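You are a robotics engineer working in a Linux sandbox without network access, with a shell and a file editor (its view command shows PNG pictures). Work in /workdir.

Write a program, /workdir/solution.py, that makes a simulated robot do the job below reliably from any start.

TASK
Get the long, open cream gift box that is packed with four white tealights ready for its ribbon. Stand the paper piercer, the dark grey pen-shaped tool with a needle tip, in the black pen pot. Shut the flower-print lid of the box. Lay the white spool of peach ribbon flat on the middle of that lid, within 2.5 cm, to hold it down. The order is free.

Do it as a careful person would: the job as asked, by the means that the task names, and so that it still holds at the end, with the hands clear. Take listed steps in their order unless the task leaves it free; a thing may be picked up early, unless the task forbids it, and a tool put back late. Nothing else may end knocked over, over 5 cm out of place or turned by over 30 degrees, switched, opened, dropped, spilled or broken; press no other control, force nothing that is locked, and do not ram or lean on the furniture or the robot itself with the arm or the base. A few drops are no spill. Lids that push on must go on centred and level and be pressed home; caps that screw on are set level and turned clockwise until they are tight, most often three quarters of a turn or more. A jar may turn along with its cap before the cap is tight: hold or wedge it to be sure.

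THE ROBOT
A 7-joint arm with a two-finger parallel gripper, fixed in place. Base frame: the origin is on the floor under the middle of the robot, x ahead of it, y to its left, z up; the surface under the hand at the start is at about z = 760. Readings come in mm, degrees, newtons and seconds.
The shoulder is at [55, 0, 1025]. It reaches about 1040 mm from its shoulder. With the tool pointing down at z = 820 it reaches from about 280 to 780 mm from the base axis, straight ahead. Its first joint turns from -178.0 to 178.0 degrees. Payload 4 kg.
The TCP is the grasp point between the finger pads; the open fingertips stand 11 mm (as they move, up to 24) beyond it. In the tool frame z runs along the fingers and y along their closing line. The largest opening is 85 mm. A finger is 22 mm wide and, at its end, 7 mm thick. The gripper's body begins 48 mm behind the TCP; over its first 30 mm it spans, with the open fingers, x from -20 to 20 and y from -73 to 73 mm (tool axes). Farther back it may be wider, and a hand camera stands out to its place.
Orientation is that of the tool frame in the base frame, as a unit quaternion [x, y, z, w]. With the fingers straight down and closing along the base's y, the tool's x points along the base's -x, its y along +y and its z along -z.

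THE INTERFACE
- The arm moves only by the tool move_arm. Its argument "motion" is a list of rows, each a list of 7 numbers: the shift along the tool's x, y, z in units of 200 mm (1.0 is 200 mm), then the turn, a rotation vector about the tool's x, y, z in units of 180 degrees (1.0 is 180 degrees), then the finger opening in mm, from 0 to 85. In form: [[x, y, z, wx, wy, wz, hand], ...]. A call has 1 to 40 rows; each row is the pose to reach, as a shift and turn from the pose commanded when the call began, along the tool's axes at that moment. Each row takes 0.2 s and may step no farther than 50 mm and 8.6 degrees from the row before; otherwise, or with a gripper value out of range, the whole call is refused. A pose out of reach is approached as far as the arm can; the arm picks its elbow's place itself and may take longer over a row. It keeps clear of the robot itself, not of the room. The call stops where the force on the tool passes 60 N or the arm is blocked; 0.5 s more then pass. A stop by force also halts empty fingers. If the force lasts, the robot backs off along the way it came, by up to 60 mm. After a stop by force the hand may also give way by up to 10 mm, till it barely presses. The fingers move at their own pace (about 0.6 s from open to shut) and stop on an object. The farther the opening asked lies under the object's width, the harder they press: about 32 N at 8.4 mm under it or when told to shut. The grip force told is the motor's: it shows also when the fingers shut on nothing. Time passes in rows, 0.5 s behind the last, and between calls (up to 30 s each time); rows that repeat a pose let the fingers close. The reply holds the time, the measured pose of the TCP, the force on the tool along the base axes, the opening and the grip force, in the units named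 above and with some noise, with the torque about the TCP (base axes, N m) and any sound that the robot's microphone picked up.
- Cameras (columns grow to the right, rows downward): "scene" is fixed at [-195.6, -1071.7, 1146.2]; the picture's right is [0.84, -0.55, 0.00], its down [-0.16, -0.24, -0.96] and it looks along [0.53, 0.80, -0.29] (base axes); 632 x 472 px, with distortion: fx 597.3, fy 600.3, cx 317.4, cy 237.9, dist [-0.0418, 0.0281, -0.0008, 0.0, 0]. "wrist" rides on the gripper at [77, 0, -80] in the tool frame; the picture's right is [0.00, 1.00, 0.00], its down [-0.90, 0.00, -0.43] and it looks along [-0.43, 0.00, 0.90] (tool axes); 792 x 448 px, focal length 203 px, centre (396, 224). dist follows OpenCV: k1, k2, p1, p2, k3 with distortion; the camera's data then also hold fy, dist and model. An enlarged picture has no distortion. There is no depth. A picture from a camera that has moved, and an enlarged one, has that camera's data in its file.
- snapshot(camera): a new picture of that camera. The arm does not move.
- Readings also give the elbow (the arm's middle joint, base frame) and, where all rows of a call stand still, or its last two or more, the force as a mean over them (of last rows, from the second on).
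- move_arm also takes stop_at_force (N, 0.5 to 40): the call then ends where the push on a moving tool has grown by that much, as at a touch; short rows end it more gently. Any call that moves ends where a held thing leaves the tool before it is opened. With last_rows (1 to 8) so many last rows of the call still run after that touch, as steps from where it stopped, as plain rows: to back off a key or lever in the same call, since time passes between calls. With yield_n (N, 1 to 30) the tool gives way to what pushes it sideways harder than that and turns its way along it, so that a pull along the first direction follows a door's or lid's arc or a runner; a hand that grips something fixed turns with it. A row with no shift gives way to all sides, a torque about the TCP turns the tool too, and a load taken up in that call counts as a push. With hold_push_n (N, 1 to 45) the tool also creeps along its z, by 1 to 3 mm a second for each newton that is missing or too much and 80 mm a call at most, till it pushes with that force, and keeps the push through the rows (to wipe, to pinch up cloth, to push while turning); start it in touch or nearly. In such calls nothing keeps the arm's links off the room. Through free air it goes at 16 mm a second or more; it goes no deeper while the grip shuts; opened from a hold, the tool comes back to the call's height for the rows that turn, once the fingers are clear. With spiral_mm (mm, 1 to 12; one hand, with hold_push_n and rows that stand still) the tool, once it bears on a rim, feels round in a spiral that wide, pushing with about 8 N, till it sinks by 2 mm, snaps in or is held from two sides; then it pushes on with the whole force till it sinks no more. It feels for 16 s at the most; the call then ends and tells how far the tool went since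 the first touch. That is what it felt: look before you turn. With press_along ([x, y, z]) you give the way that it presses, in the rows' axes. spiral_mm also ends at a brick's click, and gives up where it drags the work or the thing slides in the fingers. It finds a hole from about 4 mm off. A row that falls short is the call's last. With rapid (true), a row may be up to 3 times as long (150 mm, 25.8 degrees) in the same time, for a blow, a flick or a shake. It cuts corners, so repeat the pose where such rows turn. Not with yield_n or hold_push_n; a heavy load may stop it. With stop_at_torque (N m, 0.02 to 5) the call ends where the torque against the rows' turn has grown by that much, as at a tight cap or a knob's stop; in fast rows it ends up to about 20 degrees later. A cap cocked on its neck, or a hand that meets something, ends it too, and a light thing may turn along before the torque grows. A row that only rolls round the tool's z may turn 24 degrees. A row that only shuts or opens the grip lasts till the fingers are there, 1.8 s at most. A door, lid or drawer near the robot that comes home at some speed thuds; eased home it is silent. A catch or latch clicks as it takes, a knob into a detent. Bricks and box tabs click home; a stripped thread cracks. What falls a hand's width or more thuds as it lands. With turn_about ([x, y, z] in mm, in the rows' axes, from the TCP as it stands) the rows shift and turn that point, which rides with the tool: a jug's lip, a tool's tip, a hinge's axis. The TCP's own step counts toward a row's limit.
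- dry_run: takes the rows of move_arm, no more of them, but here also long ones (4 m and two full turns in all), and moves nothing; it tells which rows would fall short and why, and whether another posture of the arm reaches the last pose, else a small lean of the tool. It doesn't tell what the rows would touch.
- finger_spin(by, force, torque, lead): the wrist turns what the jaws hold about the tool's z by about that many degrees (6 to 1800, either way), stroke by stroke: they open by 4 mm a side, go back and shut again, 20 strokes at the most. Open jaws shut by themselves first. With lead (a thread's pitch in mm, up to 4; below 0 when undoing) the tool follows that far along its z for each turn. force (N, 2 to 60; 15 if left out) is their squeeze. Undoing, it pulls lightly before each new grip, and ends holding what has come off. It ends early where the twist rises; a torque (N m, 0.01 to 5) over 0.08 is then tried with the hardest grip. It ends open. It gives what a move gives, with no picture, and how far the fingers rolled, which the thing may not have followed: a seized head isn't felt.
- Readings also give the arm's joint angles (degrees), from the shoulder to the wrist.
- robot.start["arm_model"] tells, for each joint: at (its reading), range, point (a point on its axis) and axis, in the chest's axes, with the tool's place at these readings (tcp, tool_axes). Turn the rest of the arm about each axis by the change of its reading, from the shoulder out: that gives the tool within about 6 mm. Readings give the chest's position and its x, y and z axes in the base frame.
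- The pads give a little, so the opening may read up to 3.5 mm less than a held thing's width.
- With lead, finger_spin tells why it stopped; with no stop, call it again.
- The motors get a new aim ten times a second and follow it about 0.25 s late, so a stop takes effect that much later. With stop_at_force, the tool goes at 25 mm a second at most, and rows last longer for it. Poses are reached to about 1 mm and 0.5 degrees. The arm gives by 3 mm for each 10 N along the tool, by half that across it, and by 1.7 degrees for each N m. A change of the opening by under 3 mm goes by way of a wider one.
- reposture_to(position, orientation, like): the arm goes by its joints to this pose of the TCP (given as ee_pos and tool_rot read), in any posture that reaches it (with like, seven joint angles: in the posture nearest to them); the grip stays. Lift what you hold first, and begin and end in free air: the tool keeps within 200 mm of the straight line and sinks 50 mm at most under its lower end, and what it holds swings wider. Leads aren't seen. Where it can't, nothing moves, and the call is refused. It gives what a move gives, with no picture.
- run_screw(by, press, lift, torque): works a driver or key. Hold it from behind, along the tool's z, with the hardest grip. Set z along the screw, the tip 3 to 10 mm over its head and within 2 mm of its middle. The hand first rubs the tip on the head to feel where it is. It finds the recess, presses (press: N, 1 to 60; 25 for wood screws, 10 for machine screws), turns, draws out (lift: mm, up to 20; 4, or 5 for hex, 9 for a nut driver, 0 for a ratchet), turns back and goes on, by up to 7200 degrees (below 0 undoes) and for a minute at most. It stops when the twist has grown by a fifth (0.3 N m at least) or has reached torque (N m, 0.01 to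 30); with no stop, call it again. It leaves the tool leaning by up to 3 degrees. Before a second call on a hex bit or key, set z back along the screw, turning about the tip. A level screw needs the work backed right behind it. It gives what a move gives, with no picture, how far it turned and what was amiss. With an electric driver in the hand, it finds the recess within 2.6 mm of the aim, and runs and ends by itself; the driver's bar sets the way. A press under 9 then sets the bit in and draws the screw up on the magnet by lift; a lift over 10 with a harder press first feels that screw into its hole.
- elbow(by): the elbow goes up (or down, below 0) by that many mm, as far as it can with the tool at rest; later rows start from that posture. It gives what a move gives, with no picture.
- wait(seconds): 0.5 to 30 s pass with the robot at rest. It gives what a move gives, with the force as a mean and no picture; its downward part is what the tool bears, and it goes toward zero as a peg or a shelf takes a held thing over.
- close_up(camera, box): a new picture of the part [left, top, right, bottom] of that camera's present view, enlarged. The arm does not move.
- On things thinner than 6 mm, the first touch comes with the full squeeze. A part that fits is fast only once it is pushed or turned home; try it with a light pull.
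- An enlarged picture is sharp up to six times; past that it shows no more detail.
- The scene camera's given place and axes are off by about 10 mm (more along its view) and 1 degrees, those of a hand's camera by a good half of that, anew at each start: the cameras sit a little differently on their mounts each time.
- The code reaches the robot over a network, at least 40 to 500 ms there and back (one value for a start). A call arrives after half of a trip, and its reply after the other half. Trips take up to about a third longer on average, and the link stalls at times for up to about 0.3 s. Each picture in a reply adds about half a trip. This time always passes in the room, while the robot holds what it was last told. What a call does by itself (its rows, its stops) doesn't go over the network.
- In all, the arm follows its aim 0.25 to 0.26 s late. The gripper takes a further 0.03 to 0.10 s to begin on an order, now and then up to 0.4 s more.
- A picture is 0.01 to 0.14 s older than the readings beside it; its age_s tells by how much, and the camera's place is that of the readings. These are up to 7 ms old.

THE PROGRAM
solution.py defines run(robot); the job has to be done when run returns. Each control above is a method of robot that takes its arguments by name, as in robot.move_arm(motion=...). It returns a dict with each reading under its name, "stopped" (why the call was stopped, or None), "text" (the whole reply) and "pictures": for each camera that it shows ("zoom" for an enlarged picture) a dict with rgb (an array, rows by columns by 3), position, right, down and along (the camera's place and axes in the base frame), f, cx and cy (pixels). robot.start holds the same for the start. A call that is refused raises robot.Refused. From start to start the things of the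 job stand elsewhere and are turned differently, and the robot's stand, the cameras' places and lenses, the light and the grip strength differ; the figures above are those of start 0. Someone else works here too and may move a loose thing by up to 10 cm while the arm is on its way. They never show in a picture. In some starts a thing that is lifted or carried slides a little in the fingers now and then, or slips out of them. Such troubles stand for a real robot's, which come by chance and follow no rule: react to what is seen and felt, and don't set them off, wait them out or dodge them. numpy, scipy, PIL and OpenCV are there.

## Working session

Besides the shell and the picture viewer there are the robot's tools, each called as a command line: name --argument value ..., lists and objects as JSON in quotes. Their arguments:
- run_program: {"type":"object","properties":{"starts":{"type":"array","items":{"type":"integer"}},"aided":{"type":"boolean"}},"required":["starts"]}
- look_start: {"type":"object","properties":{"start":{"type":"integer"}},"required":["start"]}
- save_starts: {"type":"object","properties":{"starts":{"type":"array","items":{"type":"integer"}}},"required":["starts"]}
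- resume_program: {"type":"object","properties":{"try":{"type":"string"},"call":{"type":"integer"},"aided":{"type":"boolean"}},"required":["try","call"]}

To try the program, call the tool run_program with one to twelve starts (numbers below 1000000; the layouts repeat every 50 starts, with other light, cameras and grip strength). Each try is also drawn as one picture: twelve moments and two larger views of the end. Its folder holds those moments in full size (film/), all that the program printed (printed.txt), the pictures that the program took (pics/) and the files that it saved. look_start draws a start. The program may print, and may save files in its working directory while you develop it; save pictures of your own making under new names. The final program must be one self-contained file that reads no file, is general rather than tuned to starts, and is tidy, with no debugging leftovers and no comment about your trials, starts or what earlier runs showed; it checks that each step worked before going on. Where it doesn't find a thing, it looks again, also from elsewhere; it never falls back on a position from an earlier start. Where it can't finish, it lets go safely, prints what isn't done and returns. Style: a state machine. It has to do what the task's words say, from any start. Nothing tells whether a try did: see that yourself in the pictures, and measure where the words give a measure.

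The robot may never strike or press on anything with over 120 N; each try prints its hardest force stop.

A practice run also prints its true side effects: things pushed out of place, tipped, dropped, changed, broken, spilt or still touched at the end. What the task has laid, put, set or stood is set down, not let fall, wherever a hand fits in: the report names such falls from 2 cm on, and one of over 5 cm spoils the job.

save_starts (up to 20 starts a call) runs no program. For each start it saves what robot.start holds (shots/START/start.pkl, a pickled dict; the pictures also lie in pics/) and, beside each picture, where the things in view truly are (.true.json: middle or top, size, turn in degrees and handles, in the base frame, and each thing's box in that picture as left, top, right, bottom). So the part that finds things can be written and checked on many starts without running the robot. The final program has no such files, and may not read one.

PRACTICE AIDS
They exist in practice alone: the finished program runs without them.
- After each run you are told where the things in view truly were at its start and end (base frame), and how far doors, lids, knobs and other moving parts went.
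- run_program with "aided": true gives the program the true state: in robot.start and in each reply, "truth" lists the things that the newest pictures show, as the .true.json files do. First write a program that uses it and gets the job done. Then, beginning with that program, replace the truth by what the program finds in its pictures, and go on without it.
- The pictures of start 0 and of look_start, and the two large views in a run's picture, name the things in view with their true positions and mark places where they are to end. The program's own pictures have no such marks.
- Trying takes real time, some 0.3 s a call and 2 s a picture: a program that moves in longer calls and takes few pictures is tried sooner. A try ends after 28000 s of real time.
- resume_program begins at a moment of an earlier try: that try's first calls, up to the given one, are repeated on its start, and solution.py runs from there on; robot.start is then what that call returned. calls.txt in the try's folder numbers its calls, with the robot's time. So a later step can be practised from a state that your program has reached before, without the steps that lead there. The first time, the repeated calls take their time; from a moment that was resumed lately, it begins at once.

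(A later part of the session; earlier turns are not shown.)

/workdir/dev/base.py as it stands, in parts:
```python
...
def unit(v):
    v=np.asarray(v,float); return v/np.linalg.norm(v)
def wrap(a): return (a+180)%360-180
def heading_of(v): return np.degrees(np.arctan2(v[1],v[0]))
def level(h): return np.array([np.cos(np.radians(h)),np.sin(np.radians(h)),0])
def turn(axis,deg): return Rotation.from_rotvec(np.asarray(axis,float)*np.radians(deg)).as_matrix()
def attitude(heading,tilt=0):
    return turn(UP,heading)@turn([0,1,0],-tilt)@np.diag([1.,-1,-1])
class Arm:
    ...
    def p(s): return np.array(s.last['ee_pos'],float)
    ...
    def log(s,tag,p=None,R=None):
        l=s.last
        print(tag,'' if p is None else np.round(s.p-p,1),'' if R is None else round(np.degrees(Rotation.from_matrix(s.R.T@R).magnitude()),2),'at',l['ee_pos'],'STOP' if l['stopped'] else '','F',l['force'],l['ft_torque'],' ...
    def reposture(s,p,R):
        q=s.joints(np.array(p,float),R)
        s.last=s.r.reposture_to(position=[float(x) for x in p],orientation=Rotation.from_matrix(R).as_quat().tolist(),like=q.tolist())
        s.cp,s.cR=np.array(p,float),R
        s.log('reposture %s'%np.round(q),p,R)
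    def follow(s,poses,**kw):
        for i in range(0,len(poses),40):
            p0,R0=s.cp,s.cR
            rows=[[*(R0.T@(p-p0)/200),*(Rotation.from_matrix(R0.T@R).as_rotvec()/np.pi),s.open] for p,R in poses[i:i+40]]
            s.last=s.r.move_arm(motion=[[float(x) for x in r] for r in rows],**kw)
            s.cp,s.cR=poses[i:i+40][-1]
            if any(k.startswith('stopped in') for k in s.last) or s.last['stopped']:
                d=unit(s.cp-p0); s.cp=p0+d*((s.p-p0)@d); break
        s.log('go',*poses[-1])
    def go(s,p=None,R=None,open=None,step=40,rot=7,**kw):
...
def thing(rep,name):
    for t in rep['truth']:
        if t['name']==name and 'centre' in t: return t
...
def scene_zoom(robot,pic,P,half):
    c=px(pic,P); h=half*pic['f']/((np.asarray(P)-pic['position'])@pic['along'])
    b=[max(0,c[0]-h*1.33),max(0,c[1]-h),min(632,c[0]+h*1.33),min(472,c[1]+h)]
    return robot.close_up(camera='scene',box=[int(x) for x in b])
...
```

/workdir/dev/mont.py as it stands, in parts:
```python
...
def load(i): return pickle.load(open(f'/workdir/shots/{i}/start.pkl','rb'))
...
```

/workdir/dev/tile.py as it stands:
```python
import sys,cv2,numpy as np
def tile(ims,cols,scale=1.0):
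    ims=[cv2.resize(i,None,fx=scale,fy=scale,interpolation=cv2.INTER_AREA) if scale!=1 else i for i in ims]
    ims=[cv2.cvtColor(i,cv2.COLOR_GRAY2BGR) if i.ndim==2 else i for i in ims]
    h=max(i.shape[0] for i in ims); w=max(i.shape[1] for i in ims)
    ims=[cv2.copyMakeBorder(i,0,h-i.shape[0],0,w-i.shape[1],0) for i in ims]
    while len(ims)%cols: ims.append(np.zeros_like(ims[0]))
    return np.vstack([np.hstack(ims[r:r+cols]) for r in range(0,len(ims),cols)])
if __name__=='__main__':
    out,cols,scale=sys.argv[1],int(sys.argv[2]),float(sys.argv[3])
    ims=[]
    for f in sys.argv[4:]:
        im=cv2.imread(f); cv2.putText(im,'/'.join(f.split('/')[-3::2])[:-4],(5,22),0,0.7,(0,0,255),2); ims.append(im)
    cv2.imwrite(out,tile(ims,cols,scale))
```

```bash
cd /workdir; cut -c1-330 runs/006_start3/printed.txt | head -42; ls runs/006_start3/pics | grep png | tr '\n' ' '
```

```text
reposture [-11.  43.   0.  61.   0.  76.  11.] [-0.2 -0.2  0.7] 0.28 at [639.8, -110.2, 950.7]  F [0.2, -0.3, -0.3] [-0.01, 0.01, 0.0] w 0.0 32.2 q [-11, 42, 0, 61, -1, 76, 11] t 62.4 
go [ 1.  -1.8 -0.3] 0.24 at [736.4, -174.8, 874.0]  F [-0.2, -0.3, -1.3] [0.02, 0.02, 0.04] w 24.4 0.1 q [-5, 58, 18, 45, -8, 72, -48] t 65.4 
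go [-0.2 -1.6  0.8] 0.28 at [735.2, -174.6, 805.1]  F [-0.3, -0.1, 0.0] [0.01, 0.04, 0.02] w 24.4 0.0 q [-5, 62, 18, 50, -9, 62, -48] t 66.5 
go [-1.  -0.4  5.9] 0.21 at [734.4, -173.4, 790.2] STOP F [-0.1, 0.9, 0.7] [0.01, 0.03, -0.02] w 24.4 0.0 q [-4, 63, 18, 51, -9, 61, -48] t 69.2 
go [-0.9 -0.6  0.5] 0.14 at [734.5, -173.6, 790.7]  F [-0.1, 0.0, 0.8] [-0.03, 0.0, 0.01] w 10.2 44.2 q [-4, 63, 18, 51, -9, 61, -48] t 70.3 {'mean force': [-0.17, 0.13, 0.95]}
    paper piercer ([731.0, -167.0, 770.0], -64.0, 1)
go [ 1.1  0.8 -0.9] 0.21 at [736.5, -172.2, 849.3]  F [-0.4, 0.4, -0.3] [-0.02, 0.01, 0.01] w 10.2 43.4 q [-5, 60, 18, 47, -8, 68, -48] t 71.8 
    paper piercer ([733.0, -165.0, 828.0], -64.0, 1)
go [-1.4  0.3 -0.4] 0.43 at [518.5, -330.0, 849.3]  F [-0.9, -0.7, 0.6] [-0.02, 0.02, 0.04] w 0.1 35.1 q [-54, 50, -26, 73, 11, 62, 96] t 77.0 
go [-1.8 -0.3 50.8] 0.15 at [518.1, -330.6, 848.5] STOP F [0.0, 0.5, -1.1] [0.02, -0.07, 0.06] w 0.1 35.0 q [-54, 50, -26, 73, 11, 62, 96] t 77.9 
go [-2.1  0.6  1.5] 0.15 at [517.8, -329.7, 834.0]  F [-1.5, 0.1, 0.4] [0.01, 0.02, 0.01] w 0.1 35.1 q [-54, 51, -26, 74, 11, 60, 96] t 80.2 
go [-1.2 -0.3  1.5] 0.15 at [518.7, -330.6, 834.0]  F [0.4, -0.6, 0.7] [0.03, -0.01, -0.03] w 24.3 0.0 q [-54, 51, -26, 74, 11, 60, 96] t 81.4 {'mean force': [0.11, -0.27, 0.18]}
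go [-2.4 -0.6  1.5] 0.22 at [517.5, -330.9, 894.0]  F [1.3, 0.4, -1.5] [-0.02, -0.01, 0.02] w 24.3 0.1 q [-54, 46, -26, 70, 10, 68, 96] t 82.5 
    paper piercer ([539.0, -320.0, 765.0], 53.0, 0)
go [-0.8 -0.4  0.5] 0.12 at [573.0, -274.3, 889.3]  F [0.7, -0.1, 0.3] [-0.03, 0.0, 0.03] w 24.3 0.1 q [15, 79, 80, 53, -25, 90, -91] t 90.6 
go [ 1.5 -0.9  3. ] 0.2 at [575.3, -274.8, 799.8]  F [0.4, -0.5, 0.2] [-0.01, 0.03, 0.01] w 24.3 0.1 q [15, 86, 78, 53, -29, 85, -96] t 92.4 
go [-0.4  0.3 11.8] 0.19 at [573.4, -273.6, 788.6] STOP F [0.3, 0.1, 0.0] [-0.02, -0.01, -0.03] w 24.3 0.1 q [15, 87, 77, 54, -30, 84, -97] t 94.5 
go [-0.7 -0.6  0.2] 0.19 at [573.1, -274.5, 788.8]  F [-0.4, -0.4, -0.6] [-0.01, 0.03, 0.01] w 10.0 43.8 q [15, 87, 77, 54, -30, 84, -96] t 95.6 {'mean force': [0.01, 0.08, -0.11]}
    paper piercer ([539.0, -320.0, 765.0], 53.0, 0)
go [-1.  -0.3 -0.1] 0.19 at [572.8, -274.2, 838.5]  F [-0.7, -0.6, -0.4] [0.0, -0.02, 0.0] w 10.0 43.9 q [16, 82, 78, 54, -27, 86, -94] t 97.4 
    paper piercer ([538.0, -320.0, 815.0], 53.0, 0)
go [-0.6  0.  -0.7] 0.31 at [504.9, -349.2, 975.9]  F [0.5, -0.1, -0.7] [-0.03, 0.03, -0.02] w 10.0 43.8 q [-37, 52, 46, 64, -66, 105, -49] t 101.4 
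    paper piercer ([519.0, -331.0, 919.0], 167.0, 90)
None
go [-31.7 -21.  -88.4] 114.57 at [511.4, -344.4, 998.2]  F [0.3, -0.1, 0.1] [0.02, 0.01, 0.01] w 10.0 43.9 q [-53, 62, -5, 26, -28, 118, -56] t 104.3 {'out of reach, approached as far as the arm can': 'row 5 (row 5: joint 6 at its end (1 is at the shoulder); short by 4.0 mm and 6.0 degrees)'}
go [-177.6  297.7  -91.7] 114.47 at [336.4, -232.5, 989.9]  F [-0.7, 0.6, -0.2] [0.0, -0.02, 0.0] w 10.0 43.8 q [-63, 32, -4, 88, -22, 93, -34] t 107.1 
go [-173.4  300.2  -92.3] 114.45 at [340.6, -230.0, 909.3]  F [0.4, -0.3, 0.4] [0.0, 0.02, 0.01] w 10.0 43.9 q [-63, 38, -5, 93, -22, 81, -30] t 108.3 
    paper piercer ([344.0, -207.0, 853.0], 177.0, 90)
go [-176.2  299.2  -38.1] 114.45 at [337.8, -231.0, 883.5] STOP F [-0.1, 0.3, 0.0] [0.02, -0.03, -0.02] w 10.0 43.9 q [-63, 41, -4, 95, -22, 78, -28] t 111.6 
    paper piercer ([341.0, -208.0, 827.0], 160.0, 90)
go [-175.8  298.1    1.8] 114.47 at [338.2, -232.1, 883.4] STOP F [0.4, 0.3, 1.0] [0.04, 0.02, -0.01] w 10.0 43.4 q [-63, 41, -4, 94, -22, 78, -28] t 113.2 
    paper piercer ([342.0, -209.0, 827.0], 167.0, 90)
go [-1.758e+02  2.981e+02 -1.000e-01] 114.47 at [338.2, -232.1, 883.3]  F [0.2, 0.0, 0.7] [0.02, 0.01, 0.01] w 15.5 0.0 q [-63, 41, -4, 94, -22, 78, -28] t 115.3 {'mean force': [0.02, -0.04, -0.11]}
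    paper piercer ([340.0, -209.0, 827.0], 168.0, 90)
go [-199.1  272.9   -0.7] 114.45 at [333.4, -252.0, 985.7]  F [-0.2, 0.7, 0.6] [0.02, -0.02, 0.02] w 15.5 0.0 q [-64, 34, -3, 85, -22, 94, -33] t 118.6 {'heard': 'thud'}
    paper piercer ([253.0, -84.0, 5.0], -80.0, 45)
go [-197.9  273.3    0.3] 114.55 at [334.6, -251.6, 1046.7]  F [0.5, 0.6, 0.7] [-0.01, 0.0, 0.02] w 15.5 0.0 q [-63, 31, -3, 79, -23, 103, -37] t 120.1 
go [-276.5 -401.6    8.8] 107.08 at [500.3, -462.2, 1037.3]  F [0.2, -0.4, 0.4] [-0.02, 0.01, 0.0] w 84.8 0.1 q [-50, 62, 6, 5, -15, 118, -62] t 122.7 {'out of reach, approached as far as the arm can': 'row 8 (row 8: joint 6 at its end (1 is at the shoulder); short by 32.0 mm and 4.0 degrees)'}
go [-190.9 -270.3   55.6] 107.02 at [546.0, -327.5, 864.1]  F [0.5, 0.7, 0.6] [-0.02, -0.01, 0.04] w 84.8 0.2 q [-37, 48, 4, 67, -13, 69, -64] t 125.1 
go [-187.3 -259.4   59.4] 107.02 at [549.6, -316.6, 839.9]  F [0.3, -0.5, -0.2] [0.0, 0.03, -0.03] w 84.8 0.0 q [-36, 50, 4, 69, -13, 65, -64] t 127.8 
    peach ribbon spool ([770.0, -60.0, 771.0], -90.0, 0)
go [-232.3 -284.3   41.8] 107.17 at [539.5, -344.4, 822.3]  F [-0.2, -0.2, 0.3] [-0.02, -0.03, 0.03] w 84.8 0.1 q [-39, 52, 4, 67, -13, 65, -62] t 130.7 
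047_zoom.png 048_scene.png 055_zoom.png 058_zoom.png 059_zoom.png 067_zoom.png 070_zoom.png 074_zoom.png 076_zoom.png 078_zoom.png 079_zoom.png 082_zoom.png 083_zoom.png 088_zoom.png 089_wrist.png 091_zoom.png 094_zoom.png 095_wrist.png 097_zoom.png 099_zoom.png 106_zoom.png 108_zoom.png 109_zoom.png 111_zoom.png 113_zoom.png 114_zoom.png 118_zoom.png 120_zoom.png 124_zoom.png 
```

```bash
cd /workdir; python3 dev/tile.py view/a.png 3 0.75 runs/006_start3/pics/{055,058,059,074,076,078,079,082,083}_zoom.png
```

```text
(no output)
```

View /workdir/view/a.png

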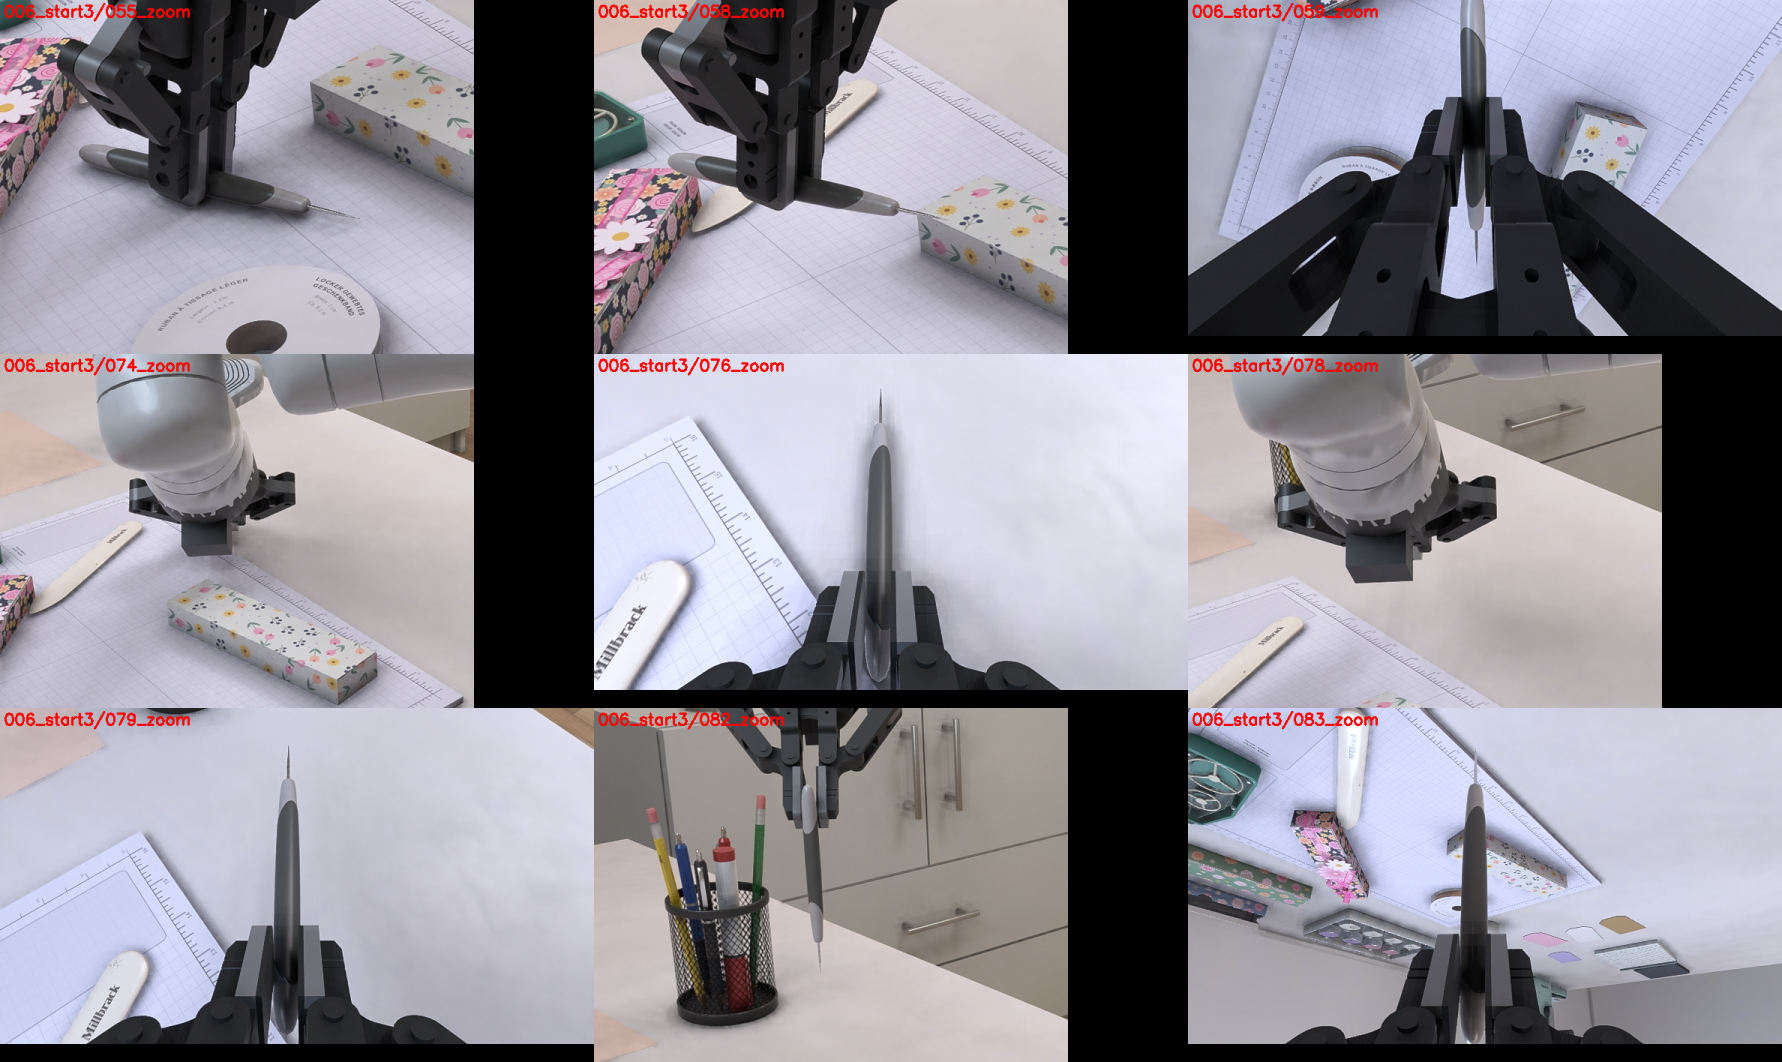

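```bash
cd /workdir; python3 - <<'E'
s=open('dev/base.py').read()
s=s.replace("""            if any(k.startswith('stopped in') for k in s.last) or s.last['stopped']:
                d=unit(s.cp-p0); s.cp=p0+d*((s.p-p0)@d); break
""","""            if any(k.startswith('out of reach') for k in s.last) or Rotation.from_matrix(s.R.T@s.cR).magnitude()>0.035:
                s.cp,s.cR=s.p,s.R; print('RESYNC'); break
            if s.last['stopped']:
                d=unit(s.cp-p0); s.cp=p0+d*((s.p-p0)@d); break
""")
open('dev/base.py','w').write(s)
E
cat dev/base.py > solution.py; cat >> solution.py <<'E'
def run(robot):
    a=Arm(robot); sc=robot.start['pictures']['scene']; log=[]
    def keep(r):
        log.append({k:r[k] for k in('pictures','truth')}|dict(p=a.p,R=a.R,cp=a.cp,cR=a.cR,w=a.last['width']))
    lid=thing(robot.start,'flowered gift box lid'); c=np.array(lid['pivot'])*[1,1,0]+[0,0,765]; az=heading_of(c-a.shoulder)
    P=c-level(az)*130+[0,0,200]; h=heading_of(sc['position']-P)
    a.reposture(P+[0,0,80],attitude(az,0))
    for hh,w in ((h,10),(h+90,10),(h,85)):
        hh=min((hh,hh+180),key=lambda x:abs(wrap(x-az)))
        a.go(P,attitude(hh,0),open=w); keep(scene_zoom(robot,sc,P+[0,0,80],125))
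    for dh,tilt,side,dist in ((0,15,0,330),(70,20,0,300),(-70,20,0,300),(0,45,0,300),(110,10,0,260),(-110,10,0,260),(0,5,0,220),(40,40,0,240),(-40,40,0,240)):
        R=attitude(az+dh,tilt); ray=R@turn([0,1,0],-12)@[0,0,1]
        a.go(c-level(az)*30-ray*dist-R@[77,0,-80],R)
        keep(robot.close_up(camera='wrist',box=[176,50,616,299]))
    keep(robot.close_up(camera='wrist',box=[280,220,512,351]))
    keep(robot.snapshot(camera='wrist'))
    pickle.dump(log,open('log.pkl','wb'))
E
```

```text
(no output)
```

run_program --starts '[2,5,27,4]' --aided true

```text
start 2: the program ran to its end; ended at 52 s after 27 calls; force stops 0; side effects: none; picture: runs/007_start2/film.png
truly, at the start (base frame, mm): paper piercer middle [782.0, -266.0, 770.0], turned -64.0 degrees; pen pot top [497.0, -639.0, 764.0], turned 78.0 degrees; flowered gift box lid middle [717.0, -207.0, 806.0], turned to 110.0 degrees (shut 0.0, open 135.0); peach ribbon spool middle [884.0, -129.0, 771.0], turned 180.0 degrees; chipboard tag middle [665.0, 100.0, 761.0], turned -82.0 degrees; chipboard tag middle [740.0, 110.0, 761.0], turned -96.0 degrees; score board middle [700.0, 304.0, 767.0], turned -90.0 degrees; tealight middle [680.0, -156.0, 773.0], turned -90.0 degrees; chipboard tag middle [815.0, 90.0, 761.0], turned -78.0 degrees
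truly, at the end (base frame, mm): paper piercer middle [782.0, -266.0, 770.0], turned -64.0 degrees; pen pot top [497.0, -639.0, 764.0], turned 78.0 degrees; flowered gift box lid middle [717.0, -207.0, 806.0], turned to 110.0 degrees (shut 0.0, open 135.0); peach ribbon spool middle [884.0, -129.0, 771.0], turned 180.0 degrees; tealight middle [680.0, -156.0, 773.0], turned -90.0 degrees; tealight middle [687.0, -193.0, 773.0], turned -23.0 degrees; flowered gift box middle [691.0, -212.0, 774.0], turned -79.0 degrees; tealight middle [695.0, -231.0, 773.0], turned 44.0 degrees; tealight middle [702.0, -268.0, 773.0], turned 111.0 degrees; chipboard tag middle [665.0, 100.0, 761.0], turned -82.0 degrees; bead pot lid middle [860.0, -43.0, 784.0], turned -90.0 degrees; chipboard tag middle [740.0, 110.0, 761.0], turned -96.0 degrees; bead pot middle [863.0, -43.0, 773.0], turned -90.0 degrees; grid pad middle [770.0, -298.0, 762.0], turned -90.0 degrees; ribbon middle [884.0, -127.0, 771.0], its own corners [[898.0, -98.0, 776.0], [898.0, -98.0, 767.0], [854.0, -108.0, 767.0], [854.0, -107.0, 776.0]], 14% lying open; chipboard tag middle [815.0, 90.0, 761.0], turned -78.0 degrees
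truly, parts that move: flowered gift box lid turns from 0 (shut) to 135 (open) degrees: 110 at the start, 110 to 110 on the way, 110 at the end
reposture [-18.  35.   0.  59.   0.  87.  -0.] [-0.2 -0.1 -0.1] 0.27 at [586.0, -168.5, 1044.9]  F [0.8, -0.9, -0.7] [-0.01, 0.0, -0.01] w 85.2 0.0 q [-18, 35, 0, 58, 0, 87, 0] t 8.0 
go [ 0.   1.  -0.8] 0.27 at [586.2, -167.4, 964.2]  F [0.3, -1.1, -0.2] [0.01, 0.05, 0.03] w 9.0 0.0 q [-26, 38, -16, 69, 10, 74, 67] t 10.8 
go [0.3 0.1 0.1] 0.26 at [586.5, -168.3, 965.1]  F [-0.5, -0.4, 0.1] [0.0, -0.02, 0.01] w 9.0 0.1 q [-15, 37, 5, 70, -3, 74, -13] t 14.1 
go [-0.3  0.2  1.5] 0.3 at [585.9, -168.2, 966.5]  F [0.0, 0.0, -0.2] [-0.02, -0.02, -0.01] w 85.2 0.0 q [-26, 38, -16, 69, 10, 74, 68] t 17.4 
go [ 0.8 -1.3  0.2] 0.33 at [614.7, -178.5, 997.5]  F [-0.1, 0.4, -1.1] [-0.01, 0.0, -0.01] w 85.2 0.1 q [-17, 29, 2, 79, -1, 57, 1] t 20.7 
go [0.6 0.4 0.2] 0.32 at [628.9, -267.1, 960.8]  F [-0.6, -0.3, 0.3] [0.0, 0.0, -0.01] w 85.2 0.0 q [-44, 49, -22, 54, -4, 76, 83] t 23.6 
go [-0.3  0.3 -0.8] 0.1 at [677.7, -111.9, 959.8]  F [0.6, -0.3, -0.5] [0.03, 0.01, 0.0] w 85.2 0.1 q [13, 48, 32, 56, -4, 76, -78] t 28.5 
go [-0.4  0.  -0.3] 0.32 at [527.4, -149.7, 905.3]  F [-0.1, -0.2, 0.9] [-0.01, 0.0, 0.0] w 85.2 0.0 q [17, 26, 46, 138, 40, -31, -43] t 32.0 
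go [ 0.1 -0.4 -0.6] 0.28 at [683.6, -252.1, 932.1]  F [0.2, 0.4, 0.4] [0.02, 0.05, -0.02] w 85.2 0.2 q [-22, 66, 31, 16, 143, -105, -59] t 37.1 
RESYNC
go [-12.2 -34.7  -0.1] 85.13 at [701.6, -191.8, 932.6]  F [0.2, 0.9, 0.3] [0.03, -0.01, -0.02] w 85.2 0.0 q [11, 74, 104, 56, 95, -100, -175] t 42.6 {'out of reach, approached as far as the arm can': 'row 21 (row 21: joint 7 at its end (1 is at the shoulder); short by 3.0 mm and 9.0 degrees)'}
go [ 0.1 -0.8  0.6] 0.26 at [640.6, -186.6, 897.6]  F [0.2, -0.3, 0.2] [0.02, 0.03, -0.05] w 85.2 0.0 q [14, 73, 98, 70, 100, -100, -140] t 44.3 
go [-0.6 -0.6  1. ] 0.07 at [569.5, -245.0, 867.1]  F [-0.5, 0.2, 0.0] [0.0, -0.05, 0.06] w 85.2 0.1 q [-2, 66, 80, 105, 79, -98, -54] t 47.2 
go [-0.7 -0.2  0.4] 0.22 at [616.6, -97.4, 866.5]  F [0.9, 1.1, 0.4] [-0.01, 0.02, 0.0] w 85.2 0.0 q [34, 44, 39, 104, 26, 23, -88] t 51.8

start 5: the program ran to its end; ended at 62 s after 27 calls; force stops 0; side effects: none; picture: runs/007_start5/film.png
truly, at the start (base frame, mm): paper piercer middle [362.0, -594.0, 772.0], turned -108.0 degrees; pen pot top [128.0, -496.0, 764.0], turned 135.0 degrees; flowered gift box lid middle [356.0, -507.0, 807.0], turned to 112.9 degrees (shut 0.0, open 135.0); peach ribbon spool middle [551.0, -630.0, 766.0], turned 139.0 degrees; pencil middle [159.0, -487.0, 849.0], turned -163.0 degrees; pen middle [135.0, -468.0, 835.0], turned -105.0 degrees; pen middle [109.0, -475.0, 835.0], turned -43.0 degrees; tealight middle [366.0, -445.0, 774.0], turned -135.0 degrees; marker pen middle [138.0, -509.0, 831.0], turned -119.0 degrees; tealight middle [345.0, -477.0, 774.0], turned -67.0 degrees; pencil middle [97.0, -504.0, 849.0], turned 16.0 degrees; flowered gift box middle [333.0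, -492.0, 775.0], turned -123.0 degrees; pen middle [120.0, -523.0, 835.0], turned 71.0 degrees; tealight middle [324.0, -509.0, 774.0], turned 0.0 degrees; pen pot middle [128.0, -496.0, 809.0], turned 135.0 degrees; tealight middle [303.0, -540.0, 774.0], turned 67.0 degrees
truly, at the end (base frame, mm): paper piercer middle [362.0, -594.0, 772.0], turned -108.0 degrees; pen pot top [128.0, -496.0, 764.0], turned 135.0 degrees; flowered gift box lid middle [356.0, -507.0, 807.0], turned to 112.9 degrees (shut 0.0, open 135.0); peach ribbon spool middle [551.0, -630.0, 766.0], turned 139.0 degrees; tealight middle [366.0, -445.0, 774.0], turned -135.0 degrees; tealight middle [345.0, -477.0, 774.0], turned -67.0 degrees; flowered gift box middle [333.0, -492.0, 775.0], turned -123.0 degrees; tealight middle [324.0, -509.0, 774.0], turned 0.0 degrees; tealight middle [303.0, -540.0, 774.0], turned 67.0 degrees; chipboard tag middle [541.0, -258.0, 761.0], turned -127.0 degrees; pen middle [135.0, -468.0, 835.0], turned -105.0 degrees; grid pad middle [330.0, -608.0, 764.0], turned -134.0 degrees; pen pot middle [128.0, -496.0, 809.0], turned 135.0 degrees; pen middle [110.0, -474.0, 835.0], turned -52.0 degrees; pencil middle [133.0, -514.0, 836.0], turned 66.0 degrees; chipboard tag middle [601.0, -304.0, 761.0], turned -141.0 degrees
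truly, parts that move: flowered gift box lid turns from 0 (shut) to 135 (open) degrees: 112.9 at the start, 112.9 to 112.9 on the way, 112.9 at the end
reposture [-60.  20.   0.  82.   0.  78.   0.] [-0.2  0.4 -0.1] 0.25 at [284.9, -390.0, 1044.9]  F [0.7, 0.0, -1.0] [0.02, -0.01, 0.0] w 85.1 0.0 q [-62, 20, -2, 82, 1, 78, -1] t 6.9 
go [-0.8  0.2  0.4] 0.11 at [284.3, -390.2, 965.4]  F [0.1, -0.1, 0.1] [0.01, -0.01, 0.04] w 9.1 0.1 q [-56, 23, 7, 92, -3, 64, -39] t 9.0 
go [0.7 0.5 0.6] 0.28 at [285.8, -389.9, 965.6]  F [0.2, 0.5, -0.4] [0.0, 0.01, 0.01] w 9.1 0.1 q [-68, 24, -12, 92, 5, 65, 44] t 12.7 
go [ 0.3 -0.3  1. ] 0.28 at [285.4, -390.7, 966.0]  F [-0.3, 0.0, 0.5] [0.06, 0.01, 0.01] w 85.4 0.1 q [-54, 23, 8, 92, -4, 64, -38] t 16.4 
go [ 0.4 -0.6 -0. ] 0.23 at [300.0, -416.2, 997.3]  F [-0.4, -0.6, 0.1] [-0.02, 0.01, -0.01] w 85.4 0.1 q [-60, 16, 0, 99, 0, 50, 0] t 19.4 
go [ 0.6 -0.7 -0.1] 0.32 at [250.2, -492.7, 960.5]  F [0.7, 0.4, 0.4] [-0.01, 0.0, -0.01] w 85.4 0.0 q [-93, 35, -20, 80, -9, 66, 89] t 22.7 
go [-0.5  0.6  0.7] 0.15 at [390.3, -410.0, 961.3]  F [0.4, 0.7, 0.0] [-0.01, 0.02, -0.01] w 85.4 0.1 q [-20, 35, 34, 82, 1, 65, -83] t 27.8 
RESYNC
go [15.3 -9.2  6.7] 7.9 at [269.8, -346.5, 912.3]  F [-0.3, 0.0, 0.2] [-0.01, 0.01, 0.01] w 85.4 0.1 q [-106, 44, -86, 145, 109, 66, -121] t 35.0 {'out of reach, approached as far as the arm can': 'row 13 (row 13: joint 4 at its end (1 is at the shoulder); short by 8.0 mm and 3.0 degrees)'}
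go [0.7 0.2 0.9] 0.14 at [301.7, -517.3, 933.6]  F [0.2, -0.9, -0.1] [-0.01, 0.05, -0.01] w 85.4 0.0 q [-96, 70, -90, 60, 62, 99, 82] t 40.9 
go [ 0.3  0.1 -0.7] 0.36 at [387.4, -467.8, 932.0]  F [-0.2, -0.5, -0.1] [0.01, -0.01, -0.03] w 85.4 0.0 q [-68, 51, -42, 61, 38, 87, -140] t 48.5 
go [ 0.4 -0.6 -0.3] 0.44 at [314.0, -440.4, 896.7]  F [0.4, -0.5, 0.5] [0.0, -0.01, -0.02] w 85.4 0.0 q [-97, 53, -72, 91, 55, 72, -43] t 53.0 
go [-0.5 -0.3  0.2] 0.19 at [221.6, -436.1, 866.3]  F [-0.2, -0.8, -0.1] [0.05, -0.05, -0.01] w 85.4 0.0 q [-140, 73, -87, 119, 74, 40, 3] t 56.4 
go [-0.6 -0.9  1.1] 0.4 at [355.4, -359.5, 867.2]  F [0.2, 0.3, -0.4] [-0.03, 0.01, 0.02] w 85.4 0.0 q [-70, 58, -72, 118, 93, 92, -144] t 60.7

start 27: the program ran to its end; ended at 57 s after 27 calls; force stops 0; side effects: none; picture: runs/007_start27/film.png
truly, at the start (base frame, mm): paper piercer middle [732.0, -266.0, 770.0], turned -64.0 degrees; pen pot top [334.0, -388.0, 764.0], turned 167.0 degrees; flowered gift box lid middle [667.0, -207.0, 806.0], turned to 110.0 degrees (shut 0.0, open 135.0); peach ribbon spool middle [832.0, -124.0, 771.0], turned 177.0 degrees; tealight middle [630.0, -156.0, 773.0], turned -90.0 degrees; chipboard tag middle [615.0, 100.0, 761.0], turned -82.0 degrees; tealight middle [637.0, -193.0, 773.0], turned -23.0 degrees; flowered gift box middle [641.0, -212.0, 774.0], turned -79.0 degrees; tealight middle [645.0, -231.0, 773.0], turned 44.0 degrees; chipboard tag middle [690.0, 110.0, 761.0], turned -96.0 degrees; tealight middle [652.0, -268.0, 773.0], turned 111.0 degrees; pencil middle [355.0, -364.0, 849.0], turned -130.0 degrees; bead pot lid middle [810.0, -43.0, 784.0], turned -90.0 degrees; chipboard tag middle [765.0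, 90.0, 761.0], turned -78.0 degrees; bead pot middle [813.0, -43.0, 773.0], turned -90.0 degrees; pen middle [324.0, -361.0, 835.0], turned -72.0 degrees
truly, at the end (base frame, mm): paper piercer middle [732.0, -266.0, 770.0], turned -64.0 degrees; pen pot top [334.0, -388.0, 764.0], turned 167.0 degrees; flowered gift box lid middle [667.0, -207.0, 806.0], turned to 110.0 degrees (shut 0.0, open 135.0); peach ribbon spool middle [832.0, -124.0, 771.0], turned 177.0 degrees; tealight middle [630.0, -156.0, 773.0], turned -90.0 degrees; tealight middle [637.0, -193.0, 773.0], turned -23.0 degrees; flowered gift box middle [641.0, -212.0, 774.0], turned -79.0 degrees; tealight middle [645.0, -231.0, 773.0], turned 44.0 degrees; tealight middle [652.0, -268.0, 773.0], turned 111.0 degrees; chipboard tag middle [615.0, 100.0, 761.0], turned -82.0 degrees; bead pot lid middle [810.0, -43.0, 784.0], turned -90.0 degrees; chipboard tag middle [690.0, 110.0, 761.0], turned -96.0 degrees; bead pot middle [813.0, -43.0, 773.0], turned -90.0 degrees; grid pad middle [720.0, -298.0, 762.0], turned -90.0 degrees; ribbon middle [832.0, -122.0, 771.0], its own corners [[848.0, -93.0, 776.0], [848.0, -93.0, 767.0], [803.0, -101.0, 767.0], [803.0, -100.0, 776.0]], 13% lying open; chipboard tag middle [765.0, 90.0, 761.0], turned -78.0 degrees
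truly, parts that move: flowered gift box lid turns from 0 (shut) to 135 (open) degrees: 110 at the start, 110 to 110 on the way, 110 at the end
reposture [-19.  27.   0.  71.   0.  82.   0.] [-0.4 -0.4 -0.3] 0.25 at [536.8, -165.8, 1044.7]  F [0.0, 0.1, -0.3] [0.02, 0.0, 0.0] w 85.3 0.1 q [-18, 27, 2, 71, -1, 82, 1] t 8.2 
go [-0.2 -0.4 -0.3] 0.19 at [537.0, -165.8, 964.7]  F [-0.8, -0.2, -0.6] [0.0, -0.01, -0.01] w 9.5 0.0 q [-29, 31, -16, 80, 9, 69, 72] t 11.2 
go [ 0.3  0.5 -0.2] 0.24 at [537.5, -164.9, 964.8]  F [-1.3, 0.5, -0.1] [-0.04, 0.02, -0.01] w 9.5 0.1 q [-16, 30, 5, 81, -2, 69, -9] t 14.4 
go [ 0.6 -0.3  0.3] 0.3 at [537.8, -165.7, 965.3]  F [-0.9, -0.6, -0.3] [-0.02, -0.01, 0.0] w 84.7 0.0 q [-29, 32, -17, 80, 9, 69, 72] t 17.7 
go [0.5 0.2 0.4] 0.12 at [565.1, -174.7, 997.7]  F [-0.8, 0.1, -0.4] [0.01, -0.01, -0.01] w 84.7 0.1 q [-18, 23, 2, 89, -1, 54, 1] t 21.1 
go [-0.6 -0.1 -0.1] 0.11 at [576.3, -265.6, 960.5]  F [-0.1, 0.6, 0.4] [0.06, 0.03, 0.02] w 84.7 0.0 q [-48, 42, -21, 68, -6, 70, 85] t 23.9 
go [-0.2 -0.2  0.2] 0.18 at [630.1, -111.6, 960.8]  F [0.4, 0.0, -1.0] [0.0, 0.03, 0.03] w 84.7 0.1 q [16, 42, 34, 69, -3, 70, -79] t 28.6 
go [ 0.2  0.6 -0.3] 0.19 at [479.5, -144.8, 905.3]  F [0.8, -0.3, -1.0] [-0.05, 0.01, -0.01] w 84.7 0.1 q [-5, 18, 17, 145, 11, -28, -12] t 33.5 
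go [-0.6  0.2 -0.7] 0.18 at [631.9, -250.8, 932.0]  F [-0.1, 0.5, -0.6] [0.0, -0.02, 0.03] w 84.7 0.0 q [-46, 69, -80, 42, 58, 100, 93] t 39.0 
go [-0.4  0.2  0.6] 0.15 at [664.6, -157.0, 933.3]  F [-0.3, -0.4, 0.6] [0.04, -0.02, -0.02] w 84.7 0.1 q [-21, 57, -36, 43, 37, 93, -132] t 46.0 
go [ 0.3 -0.1 -0.1] 0.18 at [591.4, -184.2, 896.9]  F [-0.3, -0.2, -0.5] [0.0, -0.02, 0.0] w 84.7 0.0 q [-50, 54, -65, 79, 52, 72, -36] t 50.0 
go [-0.5 -0.1  1.1] 0.09 at [518.8, -241.1, 867.2]  F [-0.2, 0.2, -1.1] [0.01, 0.01, 0.0] w 84.7 0.1 q [-92, 71, -83, 110, 68, 37, 9] t 52.9 
go [-0.6 -0.9  0.1] 0.28 at [569.3, -95.9, 866.2]  F [0.8, 0.7, 0.0] [0.0, -0.03, -0.02] w 84.7 0.0 q [-29, 58, -67, 110, 95, 87, -136] t 57.0

start 4: the program ran to its end; ended at 51 s after 27 calls; force stops 0; side effects: pen pot pencil2 was pushed out of place; picture: runs/007_start4/film.png
truly, at the start (base frame, mm): paper piercer middle [365.0, -600.0, 770.0], turned -109.0 degrees; pen pot top [202.0, -361.0, 764.0], turned -80.0 degrees; flowered gift box lid middle [361.0, -512.0, 806.0], turned to 110.0 degrees (shut 0.0, open 135.0); peach ribbon spool middle [467.0, -551.0, 771.0], turned -135.0 degrees; pencil middle [171.0, -351.0, 849.0], turned -18.0 degrees; pen middle [180.0, -381.0, 835.0], turned 40.0 degrees; pen middle [206.0, -389.0, 835.0], turned 102.0 degrees; marker pen middle [201.0, -345.0, 831.0], turned 27.0 degrees; pencil middle [232.0, -372.0, 849.0], turned 161.0 degrees; pen middle [224.0, -344.0, 835.0], turned -144.0 degrees; pen pot middle [202.0, -361.0, 809.0], turned -80.0 degrees
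truly, at the end (base frame, mm): paper piercer middle [365.0, -600.0, 770.0], turned -109.0 degrees; pen pot top [202.0, -361.0, 764.0], turned -80.0 degrees; flowered gift box lid middle [361.0, -512.0, 806.0], turned to 110.0 degrees (shut 0.0, open 135.0); peach ribbon spool middle [467.0, -551.0, 771.0], turned -135.0 degrees; tealight middle [371.0, -450.0, 773.0], turned -135.0 degrees; pen middle [214.0, -363.0, 824.0], turned 102.0 degrees; tealight middle [350.0, -481.0, 773.0], turned -68.0 degrees; marker pen middle [208.0, -347.0, 828.0], turned -168.0 degrees; pencil middle [201.0, -381.0, 836.0], turned 51.0 degrees; flowered gift box middle [339.0, -497.0, 774.0], turned -124.0 degrees; pencil middle [196.0, -338.0, 839.0], turned -127.0 degrees; pen pot middle [202.0, -361.0, 809.0], turned -80.0 degrees; pen middle [190.0, -367.0, 823.0], turned -40.0 degrees; pen middle [188.0, -354.0, 825.0], turned -96.0 degrees; tealight middle [328.0, -513.0, 773.0], turned -1.0 degrees; tealight middle [307.0, -544.0, 773.0], turned 66.0 degrees
truly, parts that move: flowered gift box lid turns from 0 (shut) to 135 (open) degrees: 110 at the start, 110 to 110 on the way, 110 at the end
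reposture [-60.  21.   0.  81.   0.  78.  -0.] [ 0.1 -0.1  0.1] 0.17 at [289.8, -395.7, 1045.1]  F [-0.5, -0.5, 0.3] [0.02, -0.01, 0.02] w 85.4 0.0 q [-61, 21, -1, 81, 0, 78, 0] t 4.3 
go [ 0.1  0.3 -0.3] 0.24 at [289.8, -395.3, 964.7]  F [0.1, 0.6, -0.3] [-0.01, -0.01, 0.0] w 9.8 0.1 q [-71, 26, -17, 90, 8, 65, 75] t 7.3 
go [0.1 0.8 0.4] 0.18 at [289.8, -394.8, 965.4]  F [-1.2, 0.3, -0.6] [-0.01, -0.08, 0.0] w 9.8 0.0 q [-58, 24, 4, 91, -2, 65, -7] t 10.5 
go [-0.1 -0.1  0.1] 0.35 at [289.6, -395.7, 965.1]  F [-0.3, 0.4, -0.7] [0.03, 0.04, -0.01] w 85.2 0.1 q [-72, 25, -18, 91, 8, 65, 74] t 13.8 
go [ 0.4 -0.4  0.4] 0.17 at [304.7, -421.1, 997.7]  F [-0.6, 0.7, -0.5] [0.02, -0.01, -0.03] w 85.2 0.1 q [-60, 17, 1, 98, -1, 50, 1] t 17.2 
go [-0.3 -0.2  0.8] 0.39 at [254.2, -497.5, 961.4]  F [0.3, -0.2, 0.1] [-0.02, 0.01, 0.01] w 85.2 0.1 q [-92, 36, -21, 78, -9, 66, 89] t 20.1 
go [ 1.1  0.6 -0.1] 0.07 at [396.6, -414.9, 960.5]  F [0.5, 0.0, 0.3] [-0.01, 0.0, 0.04] w 85.2 0.0 q [-21, 36, 32, 80, 2, 66, -83] t 24.9 
RESYNC
go [14.4 -7.1  4.9] 7.69 at [273.3, -349.7, 910.5]  F [0.5, 0.2, -0.2] [0.0, 0.0, 0.02] w 85.2 0.2 q [-101, 29, -67, 145, 118, 46, -130] t 31.0 {'out of reach, approached as far as the arm can': 'row 13 (row 13: joint 4 at its end (1 is at the shoulder); short by 5.0 mm and 2.0 degrees)'}
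go [-0.3 -0.7  1.5] 0.24 at [305.8, -523.3, 934.2]  F [0.0, -0.1, 0.6] [0.0, 0.03, -0.01] w 85.2 0.1 q [-62, 46, 18, 60, 159, -82, -50] t 36.2 
RESYNC
go [-27.6 -15.5   1.4] 70.55 at [364.4, -488.2, 934.1]  F [0.3, 0.7, 0.0] [-0.03, -0.02, 0.02] w 85.2 0.1 q [-22, 81, 119, 79, 94, -110, -175] t 41.9 {'out of reach, approached as far as the arm can': 'row 23 (row 23: joint 7 at its end (1 is at the shoulder); short by 4.0 mm and 9.0 degrees)'}
go [-0.3 -1.9 -0.3] 0.43 at [318.1, -446.8, 896.7]  F [0.5, -0.5, 0.1] [-0.01, 0.01, 0.01] w 85.2 0.1 q [-19, 70, 101, 93, 106, -96, -126] t 44.0 
go [-0.9 -1.2 -0.6] 0.44 at [225.9, -442.4, 865.5]  F [-0.1, 0.2, -0.8] [0.04, -0.03, 0.01] w 85.2 0.1 q [-47, 59, 78, 121, 88, -98, -37] t 46.8 
go [-0.   1.5 -0.5] 0.39 at [360.5, -362.1, 865.6]  F [0.0, 0.0, 0.9] [-0.03, -0.02, -0.03] w 85.2 0.0 q [10, 42, 54, 121, 14, 15, -82] t 51.0
```

```bash
cd /workdir; cat > /tmp/g.py <<'E'
import pickle,numpy as np,cv2,sys
sys.path.insert(0,'dev'); from tile import tile
L=pickle.load(open('runs/007_start2/log.pkl','rb'))
ims=[]
for e in L[:3]:
    z=e['pictures']['zoom']; R=e['R']; p=e['p']
    v=R.T@(z['position']-p); ax=1 if abs(v[0])>abs(v[1]) else 0
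    u,w=np.meshgrid(np.arange(-130,130,0.4),np.arange(-230,40,0.4))
    P=p+u[...,None]*R[:,ax]+w[...,None]*R[:,2]; d=P-z['position']
    X=z['cx']+z['f']*(d@z['right'])/(d@z['along']); Y=z['cy']+z['f']*(d@z['down'])/(d@z['along'])
    im=cv2.remap(z['rgb'][:,:,::-1].copy(),X.astype('f'),Y.astype('f'),cv2.INTER_LINEAR)
    im=(255*(im/255.)**0.6).astype(np.uint8)
    for k in range(-120,130,20):
        x=int((k+130)/0.4); cv2.line(im,(x,0),(x,im.shape[0]),(0,160,0),1); cv2.putText(im,str(k),(x-12,12),0,0.4,(0,0,255))
    for k in range(-220,40,20):
        y=int((k+230)/0.4); cv2.line(im,(0,y),(im.shape[1],y),(0,160,0),1); cv2.putText(im,str(k),(0,y),0,0.4,(0,0,255))
    ims.append(im); print(v,e['w'])
cv2.imwrite('view/a.png',tile(ims,3))
E
python3 /tmp/g.py
```

```text
[-891.84777857   -2.28878434 -307.41769847] 9.0
[   2.8101777   891.4751919  -305.89039726] 9.0
[-891.63262523   -1.60102899 -303.31204779] 85.2
```

View /workdir/view/a.png

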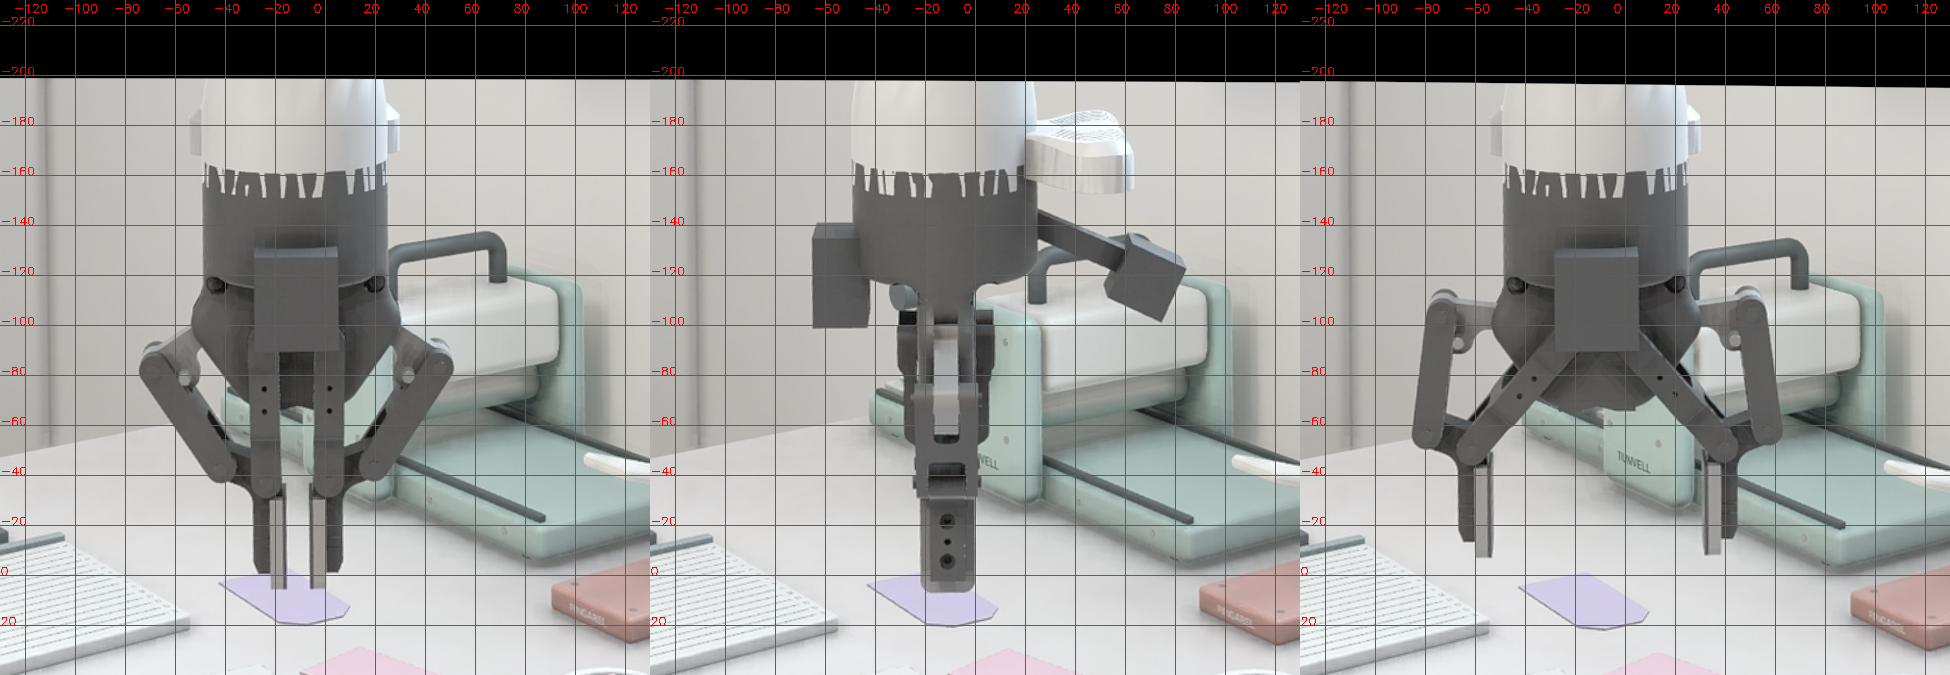

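```bash
cd /workdir; cat > /tmp/ba.py <<'E'
import pickle,numpy as np,cv2,sys
from scipy.spatial.transform import Rotation as Ro
from scipy.optimize import least_squares
np.set_printoptions(suppress=True,linewidth=200,precision=2)
def cam(z):
    R=np.column_stack([z['right'],z['down'],z['along']]); u,_,vt=np.linalg.svd(R); return u@vt,np.array(z['position'])
for st in (2,5,27,4):
    L=pickle.load(open(f'runs/007_start{st}/log.pkl','rb'))[3:12]
    lid=[t for e in L for t in e['truth'] if t['name']=='flowered gift box lid'][0]; c=np.array(lid['pivot'])
    Z=[e['pictures']['zoom'] for e in L]
    print('start',st,'mount',[np.round(e['R'].T@(z['position']-e['p']),1).tolist() for e,z in zip(L,Z)][:9:2])
    res=0.6; g=np.arange(-230,230,res); X,Y=np.meshgrid(c[0]+g,c[1]+g); P=np.stack([X,Y,X*0+765],-1)
    sift=cv2.SIFT_create(contrastThreshold=0.02); F=[]
    for z in Z:
        R,t=cam(z); d=(P-t)@R; u=(z['cx']+z['f']*d[...,0]/d[...,2]).astype('f'); v=(z['cy']+z['f']*d[...,1]/d[...,2]).astype('f')
        im=cv2.remap(cv2.cvtColor(z['rgb'],cv2.COLOR_RGB2GRAY),u-.5,v-.5,cv2.INTER_CUBIC)
        m=cv2.erode(((u>2)&(u<790)&(v>2)&(v<446)&(im>25)).astype(np.uint8),np.ones((5,5)))
        k,de=sift.detectAndCompute(im,m); xy=np.array([p.pt for p in k])-.25
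        W=np.column_stack([c[0]+g[0]+xy[:,0]*res,c[1]+g[0]+xy[:,1]*res,np.full(len(xy),765)])
        d=(W-t)@R; F.append((W,de,d/d[:,2:]))
    I,J,A,B=[],[],[],[]
    for i in range(9):
        for j in range(i):
            for m,n in cv2.BFMatcher().knnMatch(F[i][1],F[j][1],k=2):
                if m.distance<0.7*n.distance and np.linalg.norm(F[i][0][m.queryIdx]-F[j][0][m.trainIdx])<40:
                    I.append(i);J.append(j);A.append(F[i][2][m.queryIdx]);B.append(F[j][2][m.trainIdx])
    I,J,A,B=map(np.array,(I,J,A,B))
    Rs=np.array([cam(z)[0] for z in Z]); ts=np.array([cam(z)[1] for z in Z])
    def rays(x,idx,D):
        D=D.copy()
        if len(x)>6:
            D[:,:2]=(D[:,:2]+x[7:9]/1000)*(1+x[6]/100); D[:,:2]*=1+x[9]/100*(D[:,:2]**2).sum(1,keepdims=True)
        o=ts+Rs@x[:3]; RR=Rs@Ro.from_rotvec(x[3:6],degrees=True).as_matrix()
        if len(x)>10:
            e=x[10:].reshape(9,6); o=o+e[:,:3]; RR=Ro.from_rotvec(e[:,3:]/5,degrees=True).as_matrix()@RR
        return o[idx],np.einsum('nij,nj->ni',RR[idx],D)
    def f(x):
        o1,d1=rays(x,I,A);o2,d2=rays(x,J,B); n=np.cross(d1,d2); n/=np.linalg.norm(n,axis=1,keepdims=True)
        r=((o2-o1)*n).sum(1)
        return np.r_[r,x[10:]*0.5,x[7:9]*10]
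    x=np.zeros(6)
    for n in (6,10,64):
        x=np.r_[x,np.zeros(n-len(x))]
        for sc in (2,0.3): x=least_squares(f,x,loss='cauchy',f_scale=sc).x
        r=f(x)[:len(I)]
        o1,d1=rays(x,I,A);o2,d2=rays(x,J,B); nn=np.cross(d1,d2); s=(np.cross(o2-o1,d2)*nn).sum(1)/(nn*nn).sum(1); Q=o1+d1*s[:,None]
        h,b=np.histogram(Q[np.abs(r)<.4,2],np.arange(750,790,.5))
        print(' ',n,len(I),x[:10],'median',np.median(np.abs(r)).round(3),'z modes',b[np.argsort(-h)[:4]]+.25)
        if n==64: print('    view err',x[10:].reshape(9,6).std(0)/[1,1,1,5,5,5])
E
python3 /tmp/ba.py
```

```text
Still running in the background as job /tmp/bash_jobs.1000/5ac435167d6c (pid 1527).
```

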